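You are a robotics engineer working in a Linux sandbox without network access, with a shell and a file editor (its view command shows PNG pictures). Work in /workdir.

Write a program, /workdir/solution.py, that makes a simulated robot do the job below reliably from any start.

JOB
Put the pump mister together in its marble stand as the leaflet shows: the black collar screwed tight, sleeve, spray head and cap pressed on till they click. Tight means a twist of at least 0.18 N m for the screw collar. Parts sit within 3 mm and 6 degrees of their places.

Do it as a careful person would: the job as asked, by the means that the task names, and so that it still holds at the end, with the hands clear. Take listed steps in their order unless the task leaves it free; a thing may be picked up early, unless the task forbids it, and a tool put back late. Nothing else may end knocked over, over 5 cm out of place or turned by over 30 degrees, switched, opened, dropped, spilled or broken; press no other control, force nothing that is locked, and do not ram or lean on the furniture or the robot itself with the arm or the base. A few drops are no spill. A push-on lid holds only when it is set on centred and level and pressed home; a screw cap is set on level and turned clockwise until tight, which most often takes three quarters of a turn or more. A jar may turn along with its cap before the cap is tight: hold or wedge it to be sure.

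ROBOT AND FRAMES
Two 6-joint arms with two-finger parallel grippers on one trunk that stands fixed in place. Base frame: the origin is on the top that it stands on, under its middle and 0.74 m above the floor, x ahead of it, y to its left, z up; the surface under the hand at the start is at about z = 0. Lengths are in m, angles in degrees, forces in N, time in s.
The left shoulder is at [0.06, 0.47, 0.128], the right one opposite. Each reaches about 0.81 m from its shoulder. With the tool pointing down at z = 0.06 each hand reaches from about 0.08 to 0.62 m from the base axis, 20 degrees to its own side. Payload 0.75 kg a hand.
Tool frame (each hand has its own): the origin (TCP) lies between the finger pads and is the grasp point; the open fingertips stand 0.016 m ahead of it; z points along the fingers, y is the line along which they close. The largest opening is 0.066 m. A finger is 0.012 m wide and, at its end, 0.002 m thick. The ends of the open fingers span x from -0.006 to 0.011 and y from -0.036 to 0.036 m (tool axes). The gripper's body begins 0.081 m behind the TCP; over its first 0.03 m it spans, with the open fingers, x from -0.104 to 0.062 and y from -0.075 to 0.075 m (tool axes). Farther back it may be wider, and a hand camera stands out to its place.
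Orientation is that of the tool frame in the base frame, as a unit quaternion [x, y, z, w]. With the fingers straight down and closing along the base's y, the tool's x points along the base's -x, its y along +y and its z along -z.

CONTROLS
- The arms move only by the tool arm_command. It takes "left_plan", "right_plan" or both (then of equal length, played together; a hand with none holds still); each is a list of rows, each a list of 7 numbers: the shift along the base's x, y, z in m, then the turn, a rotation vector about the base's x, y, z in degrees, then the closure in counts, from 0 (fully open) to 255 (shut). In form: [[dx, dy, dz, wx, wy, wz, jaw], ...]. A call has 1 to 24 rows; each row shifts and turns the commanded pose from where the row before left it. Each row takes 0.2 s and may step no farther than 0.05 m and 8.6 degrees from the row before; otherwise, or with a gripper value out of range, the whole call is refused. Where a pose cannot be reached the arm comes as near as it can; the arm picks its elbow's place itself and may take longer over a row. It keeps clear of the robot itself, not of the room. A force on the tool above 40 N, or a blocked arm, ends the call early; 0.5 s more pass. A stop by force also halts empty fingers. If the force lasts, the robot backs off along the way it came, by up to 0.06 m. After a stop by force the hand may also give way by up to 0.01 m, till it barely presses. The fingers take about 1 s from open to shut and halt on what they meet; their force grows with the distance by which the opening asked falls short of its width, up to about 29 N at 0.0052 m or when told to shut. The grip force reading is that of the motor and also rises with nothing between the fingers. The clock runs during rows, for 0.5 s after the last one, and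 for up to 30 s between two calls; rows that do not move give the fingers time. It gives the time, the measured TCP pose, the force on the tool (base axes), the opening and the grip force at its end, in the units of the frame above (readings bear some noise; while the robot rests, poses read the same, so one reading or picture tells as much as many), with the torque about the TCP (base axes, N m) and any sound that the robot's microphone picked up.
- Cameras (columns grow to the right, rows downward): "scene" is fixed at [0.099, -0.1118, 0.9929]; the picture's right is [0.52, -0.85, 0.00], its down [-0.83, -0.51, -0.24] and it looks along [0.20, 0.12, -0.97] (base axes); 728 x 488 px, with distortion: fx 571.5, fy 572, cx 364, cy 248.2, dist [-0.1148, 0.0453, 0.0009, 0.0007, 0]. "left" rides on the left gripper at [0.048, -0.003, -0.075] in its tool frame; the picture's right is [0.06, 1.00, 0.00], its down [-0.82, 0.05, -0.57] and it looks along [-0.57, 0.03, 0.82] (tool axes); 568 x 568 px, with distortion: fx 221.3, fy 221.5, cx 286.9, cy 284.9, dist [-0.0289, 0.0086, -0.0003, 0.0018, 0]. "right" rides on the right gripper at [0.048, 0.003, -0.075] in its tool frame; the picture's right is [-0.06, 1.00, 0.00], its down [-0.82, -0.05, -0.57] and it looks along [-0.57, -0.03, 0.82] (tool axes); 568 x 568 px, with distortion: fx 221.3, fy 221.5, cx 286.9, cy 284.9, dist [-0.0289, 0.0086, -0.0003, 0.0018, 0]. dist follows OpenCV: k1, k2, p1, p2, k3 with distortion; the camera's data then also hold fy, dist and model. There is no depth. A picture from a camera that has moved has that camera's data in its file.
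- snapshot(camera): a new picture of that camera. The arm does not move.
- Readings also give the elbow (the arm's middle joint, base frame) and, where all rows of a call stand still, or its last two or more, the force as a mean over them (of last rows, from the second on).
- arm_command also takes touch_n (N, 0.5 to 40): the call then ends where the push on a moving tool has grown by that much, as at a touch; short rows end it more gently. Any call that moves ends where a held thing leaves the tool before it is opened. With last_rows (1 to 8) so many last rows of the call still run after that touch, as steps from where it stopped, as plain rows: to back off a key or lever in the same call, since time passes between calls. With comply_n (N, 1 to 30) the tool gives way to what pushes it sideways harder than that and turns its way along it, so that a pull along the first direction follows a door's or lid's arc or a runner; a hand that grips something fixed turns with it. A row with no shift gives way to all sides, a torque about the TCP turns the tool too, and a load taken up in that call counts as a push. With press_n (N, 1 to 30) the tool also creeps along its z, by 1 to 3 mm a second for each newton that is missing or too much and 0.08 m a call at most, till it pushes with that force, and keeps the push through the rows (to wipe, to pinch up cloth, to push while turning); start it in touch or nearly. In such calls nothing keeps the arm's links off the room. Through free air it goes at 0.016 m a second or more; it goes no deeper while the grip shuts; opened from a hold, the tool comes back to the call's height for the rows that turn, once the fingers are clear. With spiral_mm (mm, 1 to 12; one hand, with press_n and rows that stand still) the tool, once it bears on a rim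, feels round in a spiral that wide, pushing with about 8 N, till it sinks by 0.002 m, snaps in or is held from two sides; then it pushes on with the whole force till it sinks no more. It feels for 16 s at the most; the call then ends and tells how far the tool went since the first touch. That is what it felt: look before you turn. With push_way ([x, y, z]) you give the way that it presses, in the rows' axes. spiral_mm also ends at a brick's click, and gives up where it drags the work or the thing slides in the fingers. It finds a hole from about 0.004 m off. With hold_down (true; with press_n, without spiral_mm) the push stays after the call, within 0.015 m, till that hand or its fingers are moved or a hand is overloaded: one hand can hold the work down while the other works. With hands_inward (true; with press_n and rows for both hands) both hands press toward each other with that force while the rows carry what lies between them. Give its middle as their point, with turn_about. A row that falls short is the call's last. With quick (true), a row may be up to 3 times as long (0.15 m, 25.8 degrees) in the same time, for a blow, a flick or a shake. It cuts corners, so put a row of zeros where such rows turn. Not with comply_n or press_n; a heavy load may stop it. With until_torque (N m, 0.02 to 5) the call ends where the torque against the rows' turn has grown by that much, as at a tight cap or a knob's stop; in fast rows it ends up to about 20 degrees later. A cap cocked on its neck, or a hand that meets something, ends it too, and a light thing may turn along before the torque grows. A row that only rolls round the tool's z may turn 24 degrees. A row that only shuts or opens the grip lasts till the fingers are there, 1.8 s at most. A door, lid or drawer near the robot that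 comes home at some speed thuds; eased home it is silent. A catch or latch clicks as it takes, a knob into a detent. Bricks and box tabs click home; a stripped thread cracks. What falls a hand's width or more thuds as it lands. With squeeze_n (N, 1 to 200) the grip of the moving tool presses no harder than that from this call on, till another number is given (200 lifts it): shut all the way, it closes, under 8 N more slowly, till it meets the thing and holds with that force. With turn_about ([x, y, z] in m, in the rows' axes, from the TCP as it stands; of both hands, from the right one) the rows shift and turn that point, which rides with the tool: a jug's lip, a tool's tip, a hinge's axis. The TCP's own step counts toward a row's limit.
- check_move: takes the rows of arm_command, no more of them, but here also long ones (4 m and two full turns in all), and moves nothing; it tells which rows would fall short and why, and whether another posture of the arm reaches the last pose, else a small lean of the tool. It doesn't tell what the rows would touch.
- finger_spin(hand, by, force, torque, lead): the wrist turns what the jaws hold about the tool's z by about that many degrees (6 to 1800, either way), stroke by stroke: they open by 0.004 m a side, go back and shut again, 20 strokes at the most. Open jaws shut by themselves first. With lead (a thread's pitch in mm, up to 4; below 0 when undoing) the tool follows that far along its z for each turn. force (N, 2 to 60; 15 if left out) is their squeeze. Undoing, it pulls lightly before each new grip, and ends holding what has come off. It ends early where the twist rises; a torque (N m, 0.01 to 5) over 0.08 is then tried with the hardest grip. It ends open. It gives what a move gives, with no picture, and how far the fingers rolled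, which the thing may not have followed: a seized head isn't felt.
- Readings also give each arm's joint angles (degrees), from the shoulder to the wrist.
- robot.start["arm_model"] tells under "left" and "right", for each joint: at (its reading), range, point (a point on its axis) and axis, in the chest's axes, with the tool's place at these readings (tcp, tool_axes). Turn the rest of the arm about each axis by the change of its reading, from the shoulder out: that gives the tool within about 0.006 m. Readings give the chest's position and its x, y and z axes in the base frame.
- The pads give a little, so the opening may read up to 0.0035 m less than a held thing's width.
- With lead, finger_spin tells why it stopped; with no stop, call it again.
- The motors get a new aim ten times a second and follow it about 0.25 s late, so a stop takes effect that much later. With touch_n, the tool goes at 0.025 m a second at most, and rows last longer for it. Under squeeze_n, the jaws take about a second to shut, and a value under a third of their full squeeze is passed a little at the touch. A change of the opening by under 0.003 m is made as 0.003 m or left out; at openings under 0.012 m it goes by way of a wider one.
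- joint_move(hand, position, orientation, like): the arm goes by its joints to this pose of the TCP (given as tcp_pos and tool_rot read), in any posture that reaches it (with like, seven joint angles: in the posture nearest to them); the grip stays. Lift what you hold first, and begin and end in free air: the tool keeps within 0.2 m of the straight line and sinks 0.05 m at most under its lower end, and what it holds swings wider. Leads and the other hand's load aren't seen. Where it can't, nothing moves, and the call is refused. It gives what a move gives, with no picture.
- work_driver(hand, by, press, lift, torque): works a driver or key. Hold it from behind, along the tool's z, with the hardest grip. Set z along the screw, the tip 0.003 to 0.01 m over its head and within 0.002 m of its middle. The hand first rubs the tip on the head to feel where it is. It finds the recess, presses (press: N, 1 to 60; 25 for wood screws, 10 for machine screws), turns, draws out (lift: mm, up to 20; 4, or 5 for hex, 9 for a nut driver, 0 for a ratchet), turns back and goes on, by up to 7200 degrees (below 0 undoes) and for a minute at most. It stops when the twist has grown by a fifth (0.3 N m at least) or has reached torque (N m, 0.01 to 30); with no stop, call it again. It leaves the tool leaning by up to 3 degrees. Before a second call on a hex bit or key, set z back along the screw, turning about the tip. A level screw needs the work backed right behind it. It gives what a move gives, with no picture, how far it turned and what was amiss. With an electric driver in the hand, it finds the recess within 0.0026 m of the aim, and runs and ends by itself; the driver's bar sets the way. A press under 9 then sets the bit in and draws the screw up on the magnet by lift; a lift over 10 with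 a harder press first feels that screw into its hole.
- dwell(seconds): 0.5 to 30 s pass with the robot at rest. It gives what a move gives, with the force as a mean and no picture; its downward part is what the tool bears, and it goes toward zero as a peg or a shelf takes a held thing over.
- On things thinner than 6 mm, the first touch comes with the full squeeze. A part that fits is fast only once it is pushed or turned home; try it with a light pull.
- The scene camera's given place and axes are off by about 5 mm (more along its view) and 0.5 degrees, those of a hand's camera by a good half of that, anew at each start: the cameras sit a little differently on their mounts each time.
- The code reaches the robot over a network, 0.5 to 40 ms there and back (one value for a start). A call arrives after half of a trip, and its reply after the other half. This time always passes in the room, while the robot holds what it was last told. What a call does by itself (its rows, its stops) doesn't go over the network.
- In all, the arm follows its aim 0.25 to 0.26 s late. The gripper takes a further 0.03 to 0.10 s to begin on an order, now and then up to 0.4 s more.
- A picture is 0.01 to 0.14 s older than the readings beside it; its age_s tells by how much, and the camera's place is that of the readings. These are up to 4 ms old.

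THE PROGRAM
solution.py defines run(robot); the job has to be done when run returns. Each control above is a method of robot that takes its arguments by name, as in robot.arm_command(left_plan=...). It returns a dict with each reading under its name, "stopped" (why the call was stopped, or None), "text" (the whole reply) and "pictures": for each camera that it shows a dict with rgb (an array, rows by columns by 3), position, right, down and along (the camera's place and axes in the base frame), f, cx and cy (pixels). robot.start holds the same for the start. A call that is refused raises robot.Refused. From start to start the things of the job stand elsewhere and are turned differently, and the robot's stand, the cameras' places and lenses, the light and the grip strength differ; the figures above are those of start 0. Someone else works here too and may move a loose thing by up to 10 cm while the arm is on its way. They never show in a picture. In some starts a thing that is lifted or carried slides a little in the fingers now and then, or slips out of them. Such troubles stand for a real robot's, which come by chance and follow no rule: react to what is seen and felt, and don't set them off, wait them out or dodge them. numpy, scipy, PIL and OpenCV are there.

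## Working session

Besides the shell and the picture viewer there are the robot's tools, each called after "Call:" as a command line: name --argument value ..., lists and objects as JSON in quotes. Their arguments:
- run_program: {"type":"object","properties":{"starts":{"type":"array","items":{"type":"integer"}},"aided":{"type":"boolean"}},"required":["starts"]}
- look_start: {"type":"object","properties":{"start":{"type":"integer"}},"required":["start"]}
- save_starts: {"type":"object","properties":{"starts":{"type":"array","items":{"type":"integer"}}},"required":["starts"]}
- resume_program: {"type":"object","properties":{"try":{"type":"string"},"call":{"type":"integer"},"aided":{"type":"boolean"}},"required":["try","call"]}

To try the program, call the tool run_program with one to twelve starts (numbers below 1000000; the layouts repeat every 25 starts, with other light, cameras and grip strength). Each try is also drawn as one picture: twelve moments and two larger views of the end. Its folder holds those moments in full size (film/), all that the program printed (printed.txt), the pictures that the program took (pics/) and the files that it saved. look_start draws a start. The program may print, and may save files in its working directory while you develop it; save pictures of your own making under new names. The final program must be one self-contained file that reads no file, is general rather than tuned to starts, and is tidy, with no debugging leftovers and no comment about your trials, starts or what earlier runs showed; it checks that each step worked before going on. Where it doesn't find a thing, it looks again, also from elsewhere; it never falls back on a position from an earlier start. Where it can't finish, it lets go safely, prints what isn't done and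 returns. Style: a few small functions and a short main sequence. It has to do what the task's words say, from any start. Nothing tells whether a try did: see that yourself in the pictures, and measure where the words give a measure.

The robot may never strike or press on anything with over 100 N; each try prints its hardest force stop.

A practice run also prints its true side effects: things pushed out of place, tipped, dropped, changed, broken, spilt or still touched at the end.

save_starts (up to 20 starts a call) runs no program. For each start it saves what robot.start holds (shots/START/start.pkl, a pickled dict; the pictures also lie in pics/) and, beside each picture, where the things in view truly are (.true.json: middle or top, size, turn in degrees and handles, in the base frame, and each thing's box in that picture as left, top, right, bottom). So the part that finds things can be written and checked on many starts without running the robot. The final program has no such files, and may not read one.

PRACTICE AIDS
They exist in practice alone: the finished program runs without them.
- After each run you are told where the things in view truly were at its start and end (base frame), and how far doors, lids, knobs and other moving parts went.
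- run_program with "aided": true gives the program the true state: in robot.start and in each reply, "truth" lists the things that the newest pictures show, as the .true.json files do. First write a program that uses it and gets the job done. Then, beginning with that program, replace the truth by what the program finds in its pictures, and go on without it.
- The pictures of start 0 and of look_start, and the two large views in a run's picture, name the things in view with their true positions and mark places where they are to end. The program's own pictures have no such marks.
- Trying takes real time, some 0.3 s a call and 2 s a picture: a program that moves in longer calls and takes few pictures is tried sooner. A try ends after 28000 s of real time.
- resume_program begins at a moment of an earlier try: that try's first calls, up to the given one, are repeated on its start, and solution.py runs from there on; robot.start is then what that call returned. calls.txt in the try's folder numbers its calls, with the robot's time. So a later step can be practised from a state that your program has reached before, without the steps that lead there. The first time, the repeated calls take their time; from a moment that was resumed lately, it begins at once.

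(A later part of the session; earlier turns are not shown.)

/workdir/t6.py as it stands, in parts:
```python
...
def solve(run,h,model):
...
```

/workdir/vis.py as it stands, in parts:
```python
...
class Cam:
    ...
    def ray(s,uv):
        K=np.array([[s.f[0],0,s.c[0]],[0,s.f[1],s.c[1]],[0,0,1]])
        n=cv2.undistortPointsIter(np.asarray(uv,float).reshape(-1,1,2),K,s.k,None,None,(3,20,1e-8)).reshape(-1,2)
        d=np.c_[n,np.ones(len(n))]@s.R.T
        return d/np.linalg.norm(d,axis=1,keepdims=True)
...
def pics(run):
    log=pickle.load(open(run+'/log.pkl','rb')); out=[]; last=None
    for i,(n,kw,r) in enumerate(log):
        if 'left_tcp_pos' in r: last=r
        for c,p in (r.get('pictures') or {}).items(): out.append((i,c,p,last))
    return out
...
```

```bash
mkdir -p /workdir/src && cd /workdir/src && cat > a_base.py <<'E'
"""Puts the pump mister together in its marble stand.

The arms' readings are several degrees off, so the program first calibrates both arms
and all cameras against the work board. Each part is then found by its colour, measured
by its edges, picked up, measured again in the hand, set in its place and checked.
Lengths are in metres and angles in radians unless a name says otherwise.
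"""
from dataclasses import dataclass, field

import cv2
import numpy as np
from numpy.linalg import inv, norm
from scipy.ndimage import gaussian_filter1d
from scipy.spatial.transform import Rotation

MM = 0.001
DEG = np.pi / 180
X, Y, Z = np.eye(3)


class Trouble(Exception):
    """A step did not work; the text says why."""


# ---------------------------------------------------------------- poses (4 x 4)

def pose(rotation, position=(0, 0, 0)):
    rotation = np.asarray(rotation)
    result = np.zeros(rotation.shape[:-2] + (4, 4))
    result[..., :3, :3], result[..., :3, 3], result[..., 3, 3] = rotation, position, 1
    return result


def shift(position):
    return pose(np.eye(3), position)


def turn(axis, angle):
    """Rotation about an axis through the origin; an array of angles gives a stack."""
    angle = np.asarray(angle, float)
    vectors = angle.reshape(-1, 1) * axis
    return pose(Rotation.from_rotvec(vectors).as_matrix().reshape(angle.shape + (3, 3)))


def nudge(twist):
    """Pose for a small shift and rotation vector."""
    return pose(Rotation.from_rotvec(twist[3:]).as_matrix(), twist[:3])


def difference(goal, start):
    """Shift and rotation vector, in base axes, that lead from one pose to another."""
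    rotation = Rotation.from_matrix(goal[:3, :3] @ start[:3, :3].T)
    return np.r_[goal[:3, 3] - start[:3, 3], rotation.as_rotvec()]


def adjoint(frame):
    """Turns a twist in the frame's own axes into a twist about the base origin."""
    rotation, result = frame[:3, :3], np.zeros((6, 6))
    result[:3, :3] = result[3:, 3:] = rotation
    result[:3, 3:] = np.cross(frame[:3, 3], rotation.T).T
    return result


def carry(frame, points):
    return points @ np.swapaxes(frame[..., :3, :3], -1, -2) + frame[..., None, :3, 3]


def unit(vectors):
    return vectors / (norm(vectors, axis=-1, keepdims=True) + 1e-12)


def heading(vector):
    return np.arctan2(vector[1], vector[0])


def leaning(position, azimuth, tilt, roll=0.0):
    """Tool pose that points down, leans toward an azimuth and is rolled about itself."""
    return shift(position) @ turn(Z, azimuth) @ turn(Y, np.pi - tilt) @ turn(Z, roll)
E
cat > b_arm.py <<'E'


# ---------------------------------------------------------------- arms

JOINT_LOW = np.array([-150, -70, 24, -110, 14, -168]) * DEG
JOINT_HIGH = np.array([150, 66, 165, 110, 120, 168]) * DEG
JOINT_FRICTION = np.array([0.13, 0.62, 0.52, 0.13, 0.2, 0.2]) * DEG
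JOINT_SAG = np.array([0, -1.9, -1.5, -2.0, -2.0, 0]) * DEG   # per metre of lever
MAX_GAP = 0.066


class Arm:
    """One arm: its kinematics, its calibration and its friction-aware motion."""

    def __init__(self, robot, side):
        self.robot, self.side = robot, side
        model = robot.start["arm_model"][side]
        shoulder, elbow, wrist = np.array(model["point"])[[1, 3, 5]]
        upper = elbow - shoulder
        self.shoulder = shoulder + robot.start["chest position"]
        self.links = norm(upper), norm(wrist - elbow), norm(model["tcp"] - wrist)
        self.crank = np.arccos(upper[2] / norm(upper)) - model["at"][1] * DEG
        self.error = np.zeros(18)           # joint zeros, base place, camera mount
        self.jaw = 0
        self.read(robot.start)
        self.mount = inv(self.chain(self.q)[0]) @ camera_pose(robot.start["pictures"][side])
        self.bias = np.zeros(6)             # what the command needs beyond sag and friction
        self.command = self.q + self.sag(self.q)

    def chain(self, q):
        """Nominal tool pose and the joints' twists for these joint angles."""
        upper, fore, hand = self.links
        crank = upper * np.array([np.sin(self.crank), 0, np.cos(self.crank)])
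        frame, twists = shift(self.shoulder), []
        for axis, angle, link in zip((Z, Y, Y, Z, Y, Z), q,
                                     (0 * Z, crank, fore * Z, 0 * Z, 0 * Z, hand * Z)):
            twists.append(adjoint(frame)[:, 3:] @ axis)
            frame = frame @ turn(axis, angle) @ shift(link)
        return frame, np.array(twists).T

    def unchain(self, tool):
        """Joint angles for nominal tool poses; out of reach, the arm comes out straight."""
        upper, fore, hand = self.links
        x, y, z = np.moveaxis(tool[..., :3, 3] - hand * tool[..., :3, 2] - self.shoulder, -1, 0)
        span, slope = np.sqrt(x * x + y * y + z * z), np.arctan2(np.hypot(x, y), z)
        rise = np.arccos(np.clip((upper ** 2 + span ** 2 - fore ** 2) / (2 * upper * span), -1, 1))
        fall = np.arccos(np.clip((fore ** 2 + span ** 2 - upper ** 2) / (2 * fore * span), -1, 1))
        waist, lift = np.arctan2(y, x), slope - rise - self.crank
        m = turn(Y, -slope - fall) @ turn(Z, -waist) @ tool
        return np.stack([waist, lift, slope + fall - lift, np.arctan2(m[..., 1, 2], m[..., 0, 2]),
                         np.arccos(np.clip(m[..., 2, 2], -1, 1)),
                         np.arctan2(m[..., 2, 1], -m[..., 2, 0])], -1)

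    def base(self):
        return shift(self.shoulder) @ nudge(self.error[6:12]) @ shift(-self.shoulder)

    def tool(self, q=None):
        """True tool pose, now or at the given joint readings."""
        return self.base() @ self.chain((self.q if q is None else q) + self.error[:6])[0]

    def joints(self, tool):
        """Joint readings at which the tool truly has this pose."""
        return self.unchain(inv(self.base()) @ tool) - self.error[:6]

    def slack(self, tools):
        """How far the joints stay inside their working range; negative if out of reach."""
        q = self.joints(tools)
        return np.minimum(q - JOINT_LOW, JOINT_HIGH - q).min(-1)

    def jacobian(self, q, point=None):
        tool, twists = self.chain(q)
        return adjoint(shift(-(tool[:3, 3] if point is None else point))) @ twists

    def sag(self, q):
        """Extra command that the hand's weight calls for."""
        middle = carry(self.chain(q)[0], np.array([-0.02, 0, -0.1]))[0]
        return -JOINT_SAG * self.jacobian(q, middle)[2]

    def read(self, reply):
        self.reply = reply
        rotation = Rotation.from_quat(reply[self.side + "_tool_rot"]).as_matrix()
        self.q = self.unchain(pose(rotation, reply[self.side + "_tcp_pos"]))
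        self.gap = reply[self.side + "_finger_gap"]
        self.force = np.array(reply[self.side + "_ft_force"])

    def rows(self, command, pace):
        """Rows that take the commanded pose along a straight line to a new command."""
        start, end = self.chain(self.command)[0], self.chain(command)[0]
        line = end[:3, 3] - start[:3, 3]
        swing = np.abs(command - self.command).sum()
        count = int(max(norm(line) / pace, swing / (pace / 0.045 * 14 * DEG))) + 1
        while True:
            path = [self.chain(q)[0] for q in np.linspace(self.command, command, count + 1)]
            turns = [difference(b, a)[3:] / DEG for a, b in zip(path, path[1:])]
            if max(map(norm, turns)) < 8.4:
                self.command = command
                return [[*line / count, *w, self.jaw] for w in turns]
            count += 1

    def play(self, rows, **options):
        for first in range(0, len(rows), 24):
            plan = np.array(rows[first:first + 24], float).tolist()
            self.read(self.robot.arm_command(**{self.side + "_plan": plan}, **options))
            if self.reply["stopped"]:
                self.command = self.q + self.sag(self.q) + self.bias
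                return False
        return True

    def rest(self, count=1):
        return [[0, 0, 0, 0, 0, 0, self.jaw]] * count

    def lead(self, q, start):
        """The command that brings the joints from one reading to another."""
        way = np.clip((q - start) / (0.04 * DEG), -1, 1)
        return q + self.sag(q) + self.bias + JOINT_FRICTION * way

    def learn(self, before):
        """Update the bias from how far the joints trail their command in free air."""
        trail, moved = self.command - self.q - self.sag(self.q), self.q - before
        bias = np.clip(self.bias, trail - 1.3 * JOINT_FRICTION, trail + 1.3 * JOINT_FRICTION)
        measured = trail - JOINT_FRICTION * np.sign(moved)
        self.bias = np.where(np.abs(moved) > 0.15 * DEG, 0.3 * bias + 0.7 * measured, bias)

    def move(self, *tools, pace=0.045, settle=1):
        """Move through true tool poses in free air."""
        rows, q = [], self.q
        for tool in tools:
            before, q = q, self.joints(tool)
            rows += self.rows(self.lead(q, before), pace)
        if not self.play(rows + self.rest(settle)):
            raise Trouble(f"the {self.side} arm was stopped: {self.reply['stopped']}")
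        self.learn(before)

    def trim(self, tool, point=None, within=0.25 * MM, height=1.2 * MM):
        """Bring a point that rides with the tool exactly to where this tool pose has it."""
        local = np.zeros(3) if point is None else point
        for _ in range(6):
            miss = difference(tool @ shift(local), self.tool() @ shift(local))
            if norm(miss[:2]) < within and abs(miss[2]) < height and norm(miss[3:]) < 0.8 * DEG:
                break
            weight = 1 / np.array([within, within, height, 0.8 * DEG, 0.8 * DEG, 0.8 * DEG])
            jacobian = self.jacobian(self.q + self.error[:6], carry(self.tool(), local)[0])
            free = [0, 3, 4, 5]             # the light joints make finer steps than the heavy
            step = np.zeros(6)
            step[free] = np.linalg.lstsq(jacobian[:, free] * weight[:, None], miss * weight)[0]
            if np.abs((jacobian @ step - miss) * weight).max() > 0.8:
                step = np.linalg.solve(jacobian, miss)
            before = self.q
            self.play(self.rows(self.lead(before + step, before), 0.01) + self.rest())
            self.learn(before)

    def grip(self, gap, **options):
        """Open or shut the fingers to this gap and wait for them."""
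        self.jaw = round(float(np.interp(gap, (0, 0.0099, 0.05, MAX_GAP), (255, 220, 60, 0))))
        self.play(self.rest(3), **options)
E
cat > c_view.py <<'E'


# ---------------------------------------------------------------- pictures

def camera_pose(picture):
    axes = np.c_[picture["right"], picture["down"], picture["along"]]
    return pose(Rotation.from_matrix(axes).as_matrix(), picture["position"])


class View:
    """One picture and the pose of the camera that took it."""

    def __init__(self, picture, arm=None):
        self.arm, self.given = arm, camera_pose(picture)
        self.focal = np.array([picture["f"], picture.get("fy", picture["f"])])
        self.centre = np.array([picture["cx"], picture["cy"]])
        self.lens = np.array(picture.get("dist", np.zeros(5)), float)
        self.rgb = cv2.GaussianBlur(picture["rgb"].astype(np.float32), (0, 0), 0.7)
        self.light = self.rgb.mean(2)
        self.warmth = (self.rgb[..., 0] - self.rgb[..., 2]) / (self.light + 25)
        self.size = np.array(self.light.shape[::-1])
        self.sightings = []
        self.place(self.given)
        if arm:
            self.q, self.gap = arm.unchain(self.given @ inv(arm.mount)), arm.gap

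    def place(self, camera):
        self.camera, self.eye = camera, camera[:3, 3]

    def project(self, points):
        """Pixels of base-frame points; points far outside the view land at (-1000, -1000)."""
        local = (points - self.eye) @ self.camera[:3, :3]
        ahead = local[..., 2] > 0.35 * norm(local, axis=-1)
        x, y = np.moveaxis(local[..., :2] / np.where(ahead, local[..., 2], 1)[..., None], -1, 0)
        k1, k2, p1, p2, k3 = self.lens
        r2 = x * x + y * y
        radial = 1 + r2 * (k1 + r2 * (k2 + r2 * k3))
        flat = np.stack([x * radial + 2 * p1 * x * y + p2 * (r2 + 2 * x * x),
                         y * radial + 2 * p2 * x * y + p1 * (r2 + 2 * y * y)], -1)
        return np.where(ahead[..., None], flat * self.focal + self.centre, -1000.0)

    def inside(self, pixels, margin=4):
        return ((pixels >= margin) & (pixels < self.size - margin - 1)).all(-1)

    def across(self, points, outward, along):
        """Pixels of edge points, and unit steps across the edge toward its outer side."""
        pixels = self.project(points)
        tangent = unit(self.project(points + 1e-5 * along) - pixels)
        normal = np.c_[tangent[:, 1], -tangent[:, 0]]
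        side = ((self.project(points + 1e-5 * outward) - pixels) * normal).sum(1)
        return pixels, normal * np.where(side < 0, -1, 1)[:, None]

    def leverage(self, points, normals):
        """How far edge points move across their edge for a twist about the base origin."""
        pixels = self.project(points)
        slope = np.stack([((self.project(points + 1e-5 * axis) - pixels) * normals).sum(1)
                          for axis in (X, Y, Z)], 1) / 1e-5
        return np.c_[slope, np.cross(points, slope)]


def sample(image, pixels):
    grid = pixels.astype(np.float32)
    return cv2.remap(image, grid[..., 0], grid[..., 1], cv2.INTER_LINEAR,
                     borderMode=cv2.BORDER_REPLICATE)


def slopes_across(image, pixels, normals, reach):
    """Offsets along each normal and the image's slope at each of them."""
    offsets = np.arange(-reach - 3, reach + 3.01, 0.5)
    line = pixels[:, None] + normals[:, None] * offsets[:, None]
    aside = normals[:, None, ::-1] * (1.0, -1.0)
    profile = sum(sample(image, line + k * aside) for k in (-1, 0, 1)) / 3
    return offsets[5:-5], 2 * gaussian_filter1d(profile, 1.6, axis=1, order=1)[:, 5:-5]


def peaks(offsets, strength):
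    """Place and height of each row's highest peak; near ones are preferred."""
    middle = strength[:, 1:-1]
    crest = (middle >= strength[:, :-2]) & (middle >= strength[:, 2:])
    favour = np.exp(-0.6 * (offsets[1:-1] / offsets[-1]) ** 2)
    rows, best = np.arange(len(strength)), np.argmax(middle * crest * favour, 1) + 1
    low, top, high = (strength[rows, best + k] for k in (-1, 0, 1))
    fine = np.clip(0.5 * (low - high) / np.minimum(low - 2 * top + high, -1e-9), -1, 1)
    return offsets[best] + 0.5 * fine, top * crest[rows, best - 1]


def robust_step(design, miss, prior, offset, reach, trust=1.0):
    """Least-squares step that ignores stray edges; returns it, its information and weights."""
    step = np.zeros(design.shape[1])
    for scale in np.geomspace(max(reach / 2, 0.6), max(reach / 12, 0.6), 8):
        weight = 1 / (1 + ((miss - design @ step) / scale) ** 2) ** 2
        weighted = design.T * weight * trust / (2 * scale) ** 2
        information = weighted @ design + prior
        step = np.linalg.solve(information, weighted @ miss - prior @ offset)
    return step, information, weight
E
cat > d_cell.py <<'E'


# ---------------------------------------------------------------- the work cell

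BOARD_SIZE = np.array([0.289, 0.459, 0.012])
STAND_SIZE = np.array([0.12, 0.12, 0.036])
# Outline of a finger's tip in the tool frame, with y counted from the pad outward.
FINGERTIP = np.array([[15.2, 17.1, -18.5], [8.5, 0.2, 16.9],
                      [-1.6, 0.0, 16.3], [-21.3, 5.5, -36.9]]) * MM
ARM_DOUBT = np.r_[np.array([1.5, 1, 1, 4, 2, 4]) * DEG, [5 * MM] * 3, [0.6 * DEG] * 3,
                  [3 * MM] * 3, [0.3 * DEG] * 3]
SCENE_DOUBT = np.r_[[6 * MM] * 3, [0.6 * DEG] * 3]
PLACE_DOUBT = np.array([20 * MM, 20 * MM, 4 * DEG])
PLANAR = [0, 1, 5]


def rim_of_box(size, count, corner):
    """Points on the top edges of a box that stands on the origin, with outward normals."""
    outward = np.repeat([X, Y, -X, -Y], count, 0)
    along = np.cross(Z, outward)
    spread = np.tile(np.linspace(-1, 1, count), 4)[:, None]
    return outward * size / 2 + along * (size / 2 - corner) * spread + Z * size, outward, along


def finger_edges(gap):
    """Points on the outline of both fingertips, with outward normals and directions."""
    points, outward, along = [], [], []
    for side in (-1, 1):
        corners = (FINGERTIP + Y * gap / 2) * (1, side, 1)
        for k, share, out in ((0, np.linspace(0, 0.85, 10), X), (1, np.linspace(0.2, 0.8, 4), -side * Y),
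                              (2, np.linspace(0.06, 1, 14), -side * Y)):
            way = corners[k + 1] - corners[k]
            points += list(corners[k] + share[:, None] * way)
            outward += [out] * len(share)
            along += [unit(way)] * len(share)
    return np.array(points), np.array(outward), np.array(along)


class Cell:
    """The robot, the board and the stand, all calibrated against each other."""

    def __init__(self, robot):
        self.robot = robot
        self.arms = self.left, self.right = Arm(robot, "left"), Arm(robot, "right")
        self.error = np.zeros(48)           # both arms, scene camera, board, stand
        self.left.error, self.right.error = self.error[:18], self.error[18:36]
        self.doubt = np.r_[ARM_DOUBT, ARM_DOUBT, SCENE_DOUBT, PLACE_DOUBT, PLACE_DOUBT]
        self.guess = {}                     # first estimates of the board's and stand's poses
        self.references = []                # the views that the calibration rests on

    def other(self, arm):
        return self.right if arm is self.left else self.left

    def fixture(self, name):
        """Pose of the middle of the underside of the board or the stand."""
        twist = np.zeros(6)
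        twist[PLANAR] = self.error[42:45] if name == "board" else self.error[45:48]
        return self.guess[name] @ nudge(twist)

    def look(self, arm=None):
        """A new view from a hand's camera, or from the scene camera."""
        name = arm.side if arm else "scene"
        view = View(self.robot.snapshot(camera=name)["pictures"][name], arm)
        self.aim(view)
        return view

    def aim(self, view):
        """Give a view its true camera pose; returns that pose's slope along the errors."""
        slope, arm = np.zeros((6, 48)), view.arm
        if not arm:
            view.place(view.given @ nudge(self.error[36:42]))
            slope[:, 36:42] = adjoint(view.camera)
            return slope
        nominal, twists = arm.chain(view.q + arm.error[:6])
        view.tool = arm.base() @ nominal
        view.place(view.tool @ arm.mount @ nudge(arm.error[12:]))
        first = 0 if arm is self.left else 18
        slope[:, first:first + 18] = np.c_[twists, adjoint(shift(arm.shoulder)), adjoint(view.camera)]
        return slope

    def frame(self, name, view):
        return view.tool if name == "fingers" else self.fixture(name)

    def sight(self, view, name, reach):
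        """Find the edges of the board, the stand or the fingers near where they should be."""
        frame = self.frame(name, view)
        if name == "fingers":
            model, image, least = finger_edges(view.gap), view.light, 4
        elif name == "board":
            model, image, least = rim_of_box(BOARD_SIZE, 50, 15 * MM), view.warmth, 0.03
        else:
            model, image, least = rim_of_box(STAND_SIZE, 20, 12 * MM), view.light, 2.5
        points, outward, along = carry(frame, model[0]), *(m @ frame[:3, :3].T for m in model[1:])
        pixels, normals = view.across(points, outward, along)
        offset, strength = peaks(*slopes_across(image, pixels, normals, reach))
        found = pixels + normals * offset[:, None]
        good = view.inside(found) & (strength > least)
        if name != "fingers":
            good &= ~hidden_by_fingers(view, found)
        if name == "stand":
            good &= ((view.eye - points) * outward).sum(1) < -2 * MM
        view.sightings.append((name, model[0][good], found[good], normals[good]))

    def equations(self, view):
        """Slopes along the errors, and misses in pixels, of all that a view has sighted."""
        slope = self.aim(view)
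        for name, local, found, normals in view.sightings:
            frame, motion = self.frame(name, view), -slope
            if name == "fingers":
                motion[:, np.arange(48) % 18 < 12] = 0
            else:
                first = 42 if name == "board" else 45
                motion[:, first:first + 3] = adjoint(frame)[:, PLANAR]
            points = carry(frame, local)
            yield (view.leverage(points, normals) @ motion,
                   ((found - view.project(points)) * normals).sum(1))

    def calibrate(self, views, reaches, names=("board", "stand", "fingers")):
        """Add views to the calibration, searching for their edges ever more closely."""
        self.references += [view for view in views if view not in self.references]
        for reach in reaches:
            for view in views:
                self.aim(view)
                view.sightings = []
                for name in names:
                    if name != "fingers" or (view.arm and view.gap > MAX_GAP - MM):
                        self.sight(view, name, reach)
            design, miss = map(np.concatenate, zip(*(
                pair for view in self.references for pair in self.equations(view))))
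            step, information, weight = robust_step(
                design, miss, np.diag(self.doubt ** -2), self.error, reach)
            self.error += step
        for view in self.references:
            self.aim(view)
        return weight


def hidden_by_fingers(view, pixels):
    """Which pixels lie on the camera's own fingers or next to them."""
    if not view.arm:
        return np.zeros(pixels.shape[:-1], bool)
    mask = np.zeros(view.light.shape, np.uint8)
    for side in (-1, 1):
        corners = (np.r_[FINGERTIP, FINGER_ROOT] + Y * view.gap / 2) * (1, side, 1)
        hull = cv2.convexHull(view.project(carry(view.tool, corners)).round().astype(np.int32))
        cv2.fillConvexPoly(mask, hull, 1)
    spots = np.clip(pixels.round().astype(int), 0, view.size - 1)
    return cv2.dilate(mask, np.ones((5, 5)))[spots[..., 1], spots[..., 0]] > 0
E
cd ..; cat > t11.py <<'E'
from vis import *
# triangulate finger root corners from two gaps
P={round(r['right_finger_gap'],3):(Cam(p),r) for i,c,p,r in pics('runs/006_start5') if c=='right'}
print(P.keys())
def rel(g):
    cam,r=P[g]; R=Rot.from_quat(r['right_tool_rot']).as_matrix(); t=np.array(r['right_tcp_pos'])
    import copy; c=copy.copy(cam); c.t=(cam.t-t)@R+[-.00108,-.0006,-.00138]; c.R=R.T@cam.R; return c
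def tri(obs):
    A=np.zeros((3,3));b=np.zeros(3)
    for g,sg,uv in obs:
        c=rel(g); d=c.ray([uv])[0]*[1,sg,1]; o=c.t*[1,sg,1]-[0,g/2,0]; M=np.eye(3)-np.outer(d,d); A+=M;b+=M@o
    return np.round(np.linalg.solve(A,b)*1e3,1)
f=lambda x,y,k:((x-920*(k%2))/2+60,(y-736*(k//2))/2+200)
G=[.066,.035,.019,0.]
print('inner root',tri([(G[0],-1,f(135,545,0)),(G[0],1,f(815,532,0)),(G[1],-1,f(1183,545,1)),(G[1],1,f(1598,535,1)),(G[2],-1,f(322,1278,2)),(G[2],1,f(605,1275,2))]))
print('body',tri([(G[0],-1,f(62,692,0)),(G[0],1,f(900,686,0)),(G[1],-1,f(1137,690,1)),(G[1],1,f(1655,687,1)),(G[2],-1,f(292,1426,2)),(G[2],1,f(640,1424,2))]))
print('knuckle in',tri([(G[1],-1,f(1003,370,1)),(G[1],1,f(1738,342,1)),(G[2],-1,f(190,1104,2)),(G[2],1,f(697,1090,2)),(G[3],-1,f(1256,1102,3))]))
print('knuckle out',tri([(G[3],-1,f(998,1105,3)),(G[3],1,f(1746,1082,3))]))
print('knuckle top out',tri([(G[3],-1,f(1085,905,3)),(G[3],1,f(1655,878,3))]))
print('knuckle top in',tri([(G[3],-1,f(1288,908,3)),(G[3],1,f(1440,897,3)),(G[2],-1,f(255,914,2)),(G[2],1,f(635,895,2))]))
E
python3 t11.py
```

```text
dict_keys([0.066, 0.05, 0.035, 0.019, 0.01, 0.0])
inner root [-20.1   7.9 -59.2]
body [-20.    8.2 -71. ]
knuckle in [ 21.5   6.3 -60.8]
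knuckle out [ 13.1  30.9 -56.1]
knuckle top out [ 16.1  35.9 -30.4]
knuckle top in [ 25.    6.9 -45. ]
```

```bash
cd /workdir; ls; ls src runs; cat src/a_base.py src/b_arm.py
```

```text
__pycache__
dev.py
efit.py
kin.py
mont.py
pics
poses.pkl
runs
shots
solution.py
src
start0
t1.py
t10.py
t11.py
t2.py
t3.py
t4.py
t5.py
t6.py
t7.py
t8.py
t9.py
tab.py
v
vis.py
runs:
003_start14
004_start5
005_start5
006_start5
006_start6
006_start7

src:
a_base.py
b_arm.py
c_view.py
d_cell.py
"""Puts the pump mister together in its marble stand.

The arms' readings are several degrees off, so the program first calibrates both arms
and all cameras against the work board. Each part is then found by its colour, measured
by its edges, picked up, measured again in the hand, set in its place and checked.
Lengths are in metres and angles in radians unless a name says otherwise.
"""
from dataclasses import dataclass, field

import cv2
import numpy as np
from numpy.linalg import inv, norm
from scipy.ndimage import gaussian_filter1d
from scipy.spatial.transform import Rotation

MM = 0.001
DEG = np.pi / 180
X, Y, Z = np.eye(3)


class Trouble(Exception):
    """A step did not work; the text says why."""


# ---------------------------------------------------------------- poses (4 x 4)

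def pose(rotation, position=(0, 0, 0)):
    rotation = np.asarray(rotation)
    result = np.zeros(rotation.shape[:-2] + (4, 4))
    result[..., :3, :3], result[..., :3, 3], result[..., 3, 3] = rotation, position, 1
    return result


def shift(position):
    return pose(np.eye(3), position)


def turn(axis, angle):
    """Rotation about an axis through the origin; an array of angles gives a stack."""
    angle = np.asarray(angle, float)
    vectors = angle.reshape(-1, 1) * axis
    return pose(Rotation.from_rotvec(vectors).as_matrix().reshape(angle.shape + (3, 3)))


def nudge(twist):
    """Pose for a small shift and rotation vector."""
    return pose(Rotation.from_rotvec(twist[3:]).as_matrix(), twist[:3])


def difference(goal, start):
    """Shift and rotation vector, in base axes, that lead from one pose to another."""
    rotation = Rotation.from_matrix(goal[:3, :3] @ start[:3, :3].T)
    return np.r_[goal[:3, 3] - start[:3, 3], rotation.as_rotvec()]


def adjoint(frame):
    """Turns a twist in the frame's own axes into a twist about the base origin."""
    rotation, result = frame[:3, :3], np.zeros((6, 6))
    result[:3, :3] = result[3:, 3:] = rotation
    result[:3, 3:] = np.cross(frame[:3, 3], rotation.T).T
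    return result


def carry(frame, points):
    return points @ np.swapaxes(frame[..., :3, :3], -1, -2) + frame[..., None, :3, 3]


def unit(vectors):
    return vectors / (norm(vectors, axis=-1, keepdims=True) + 1e-12)


def heading(vector):
    return np.arctan2(vector[1], vector[0])


def leaning(position, azimuth, tilt, roll=0.0):
    """Tool pose that points down, leans toward an azimuth and is rolled about itself."""
    return shift(position) @ turn(Z, azimuth) @ turn(Y, np.pi - tilt) @ turn(Z, roll)


# ---------------------------------------------------------------- arms

JOINT_LOW = np.array([-150, -70, 24, -110, 14, -168]) * DEG
JOINT_HIGH = np.array([150, 66, 165, 110, 120, 168]) * DEG
JOINT_FRICTION = np.array([0.13, 0.62, 0.52, 0.13, 0.2, 0.2]) * DEG
JOINT_SAG = np.array([0, -1.9, -1.5, -2.0, -2.0, 0]) * DEG   # per metre of lever
MAX_GAP = 0.066


class Arm:
    """One arm: its kinematics, its calibration and its friction-aware motion."""

    def __init__(self, robot, side):
        self.robot, self.side = robot, side
        model = robot.start["arm_model"][side]
        shoulder, elbow, wrist = np.array(model["point"])[[1, 3, 5]]
        upper = elbow - shoulder
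        self.shoulder = shoulder + robot.start["chest position"]
        self.links = norm(upper), norm(wrist - elbow), norm(model["tcp"] - wrist)
        self.crank = np.arccos(upper[2] / norm(upper)) - model["at"][1] * DEG
        self.error = np.zeros(18)           # joint zeros, base place, camera mount
        self.jaw = 0
        self.read(robot.start)
        self.mount = inv(self.chain(self.q)[0]) @ camera_pose(robot.start["pictures"][side])
        self.bias = np.zeros(6)             # what the command needs beyond sag and friction
        self.command = self.q + self.sag(self.q)

    def chain(self, q):
        """Nominal tool pose and the joints' twists for these joint angles."""
        upper, fore, hand = self.links
        crank = upper * np.array([np.sin(self.crank), 0, np.cos(self.crank)])
        frame, twists = shift(self.shoulder), []
        for axis, angle, link in zip((Z, Y, Y, Z, Y, Z), q,
                                     (0 * Z, crank, fore * Z, 0 * Z, 0 * Z, hand * Z)):
            twists.append(adjoint(frame)[:, 3:] @ axis)
            frame = frame @ turn(axis, angle) @ shift(link)
        return frame, np.array(twists).T

    def unchain(self, tool):
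        """Joint angles for nominal tool poses; out of reach, the arm comes out straight."""
        upper, fore, hand = self.links
        x, y, z = np.moveaxis(tool[..., :3, 3] - hand * tool[..., :3, 2] - self.shoulder, -1, 0)
        span, slope = np.sqrt(x * x + y * y + z * z), np.arctan2(np.hypot(x, y), z)
        rise = np.arccos(np.clip((upper ** 2 + span ** 2 - fore ** 2) / (2 * upper * span), -1, 1))
        fall = np.arccos(np.clip((fore ** 2 + span ** 2 - upper ** 2) / (2 * fore * span), -1, 1))
        waist, lift = np.arctan2(y, x), slope - rise - self.crank
        m = turn(Y, -slope - fall) @ turn(Z, -waist) @ tool
        return np.stack([waist, lift, slope + fall - lift, np.arctan2(m[..., 1, 2], m[..., 0, 2]),
                         np.arccos(np.clip(m[..., 2, 2], -1, 1)),
                         np.arctan2(m[..., 2, 1], -m[..., 2, 0])], -1)

    def base(self):
        return shift(self.shoulder) @ nudge(self.error[6:12]) @ shift(-self.shoulder)

    def tool(self, q=None):
        """True tool pose, now or at the given joint readings."""
        return self.base() @ self.chain((self.q if q is None else q) + self.error[:6])[0]

    def joints(self, tool):
        """Joint readings at which the tool truly has this pose."""
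        return self.unchain(inv(self.base()) @ tool) - self.error[:6]

    def slack(self, tools):
        """How far the joints stay inside their working range; negative if out of reach."""
        q = self.joints(tools)
        return np.minimum(q - JOINT_LOW, JOINT_HIGH - q).min(-1)

    def jacobian(self, q, point=None):
        tool, twists = self.chain(q)
        return adjoint(shift(-(tool[:3, 3] if point is None else point))) @ twists

    def sag(self, q):
        """Extra command that the hand's weight calls for."""
        middle = carry(self.chain(q)[0], np.array([-0.02, 0, -0.1]))[0]
        return -JOINT_SAG * self.jacobian(q, middle)[2]

    def read(self, reply):
        self.reply = reply
        rotation = Rotation.from_quat(reply[self.side + "_tool_rot"]).as_matrix()
        self.q = self.unchain(pose(rotation, reply[self.side + "_tcp_pos"]))
        self.gap = reply[self.side + "_finger_gap"]
        self.force = np.array(reply[self.side + "_ft_force"])

    def rows(self, command, pace):
        """Rows that take the commanded pose along a straight line to a new command."""
        start, end = self.chain(self.command)[0], self.chain(command)[0]
        line = end[:3, 3] - start[:3, 3]
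        swing = np.abs(command - self.command).sum()
        count = int(max(norm(line) / pace, swing / (pace / 0.045 * 14 * DEG))) + 1
        while True:
            path = [self.chain(q)[0] for q in np.linspace(self.command, command, count + 1)]
            turns = [difference(b, a)[3:] / DEG for a, b in zip(path, path[1:])]
            if max(map(norm, turns)) < 8.4:
                self.command = command
                return [[*line / count, *w, self.jaw] for w in turns]
            count += 1

    def play(self, rows, **options):
        for first in range(0, len(rows), 24):
            plan = np.array(rows[first:first + 24], float).tolist()
            self.read(self.robot.arm_command(**{self.side + "_plan": plan}, **options))
            if self.reply["stopped"]:
                self.command = self.q + self.sag(self.q) + self.bias
                return False
        return True

    def rest(self, count=1):
        return [[0, 0, 0, 0, 0, 0, self.jaw]] * count

    def lead(self, q, start):
        """The command that brings the joints from one reading to another."""
        way = np.clip((q - start) / (0.04 * DEG), -1, 1)
        return q + self.sag(q) + self.bias + JOINT_FRICTION * way

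    def learn(self, before):
        """Update the bias from how far the joints trail their command in free air."""
        trail, moved = self.command - self.q - self.sag(self.q), self.q - before
        bias = np.clip(self.bias, trail - 1.3 * JOINT_FRICTION, trail + 1.3 * JOINT_FRICTION)
        measured = trail - JOINT_FRICTION * np.sign(moved)
        self.bias = np.where(np.abs(moved) > 0.15 * DEG, 0.3 * bias + 0.7 * measured, bias)

    def move(self, *tools, pace=0.045, settle=1):
        """Move through true tool poses in free air."""
        rows, q = [], self.q
        for tool in tools:
            before, q = q, self.joints(tool)
            rows += self.rows(self.lead(q, before), pace)
        if not self.play(rows + self.rest(settle)):
            raise Trouble(f"the {self.side} arm was stopped: {self.reply['stopped']}")
        self.learn(before)

    def trim(self, tool, point=None, within=0.25 * MM, height=1.2 * MM):
        """Bring a point that rides with the tool exactly to where this tool pose has it."""
        local = np.zeros(3) if point is None else point
        for _ in range(6):
            miss = difference(tool @ shift(local), self.tool() @ shift(local))
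            if norm(miss[:2]) < within and abs(miss[2]) < height and norm(miss[3:]) < 0.8 * DEG:
                break
            weight = 1 / np.array([within, within, height, 0.8 * DEG, 0.8 * DEG, 0.8 * DEG])
            jacobian = self.jacobian(self.q + self.error[:6], carry(self.tool(), local)[0])
            free = [0, 3, 4, 5]             # the light joints make finer steps than the heavy
            step = np.zeros(6)
            step[free] = np.linalg.lstsq(jacobian[:, free] * weight[:, None], miss * weight)[0]
            if np.abs((jacobian @ step - miss) * weight).max() > 0.8:
                step = np.linalg.solve(jacobian, miss)
            before = self.q
            self.play(self.rows(self.lead(before + step, before), 0.01) + self.rest())
            self.learn(before)

    def grip(self, gap, **options):
        """Open or shut the fingers to this gap and wait for them."""
        self.jaw = round(float(np.interp(gap, (0, 0.0099, 0.05, MAX_GAP), (255, 220, 60, 0))))
        self.play(self.rest(3), **options)
```

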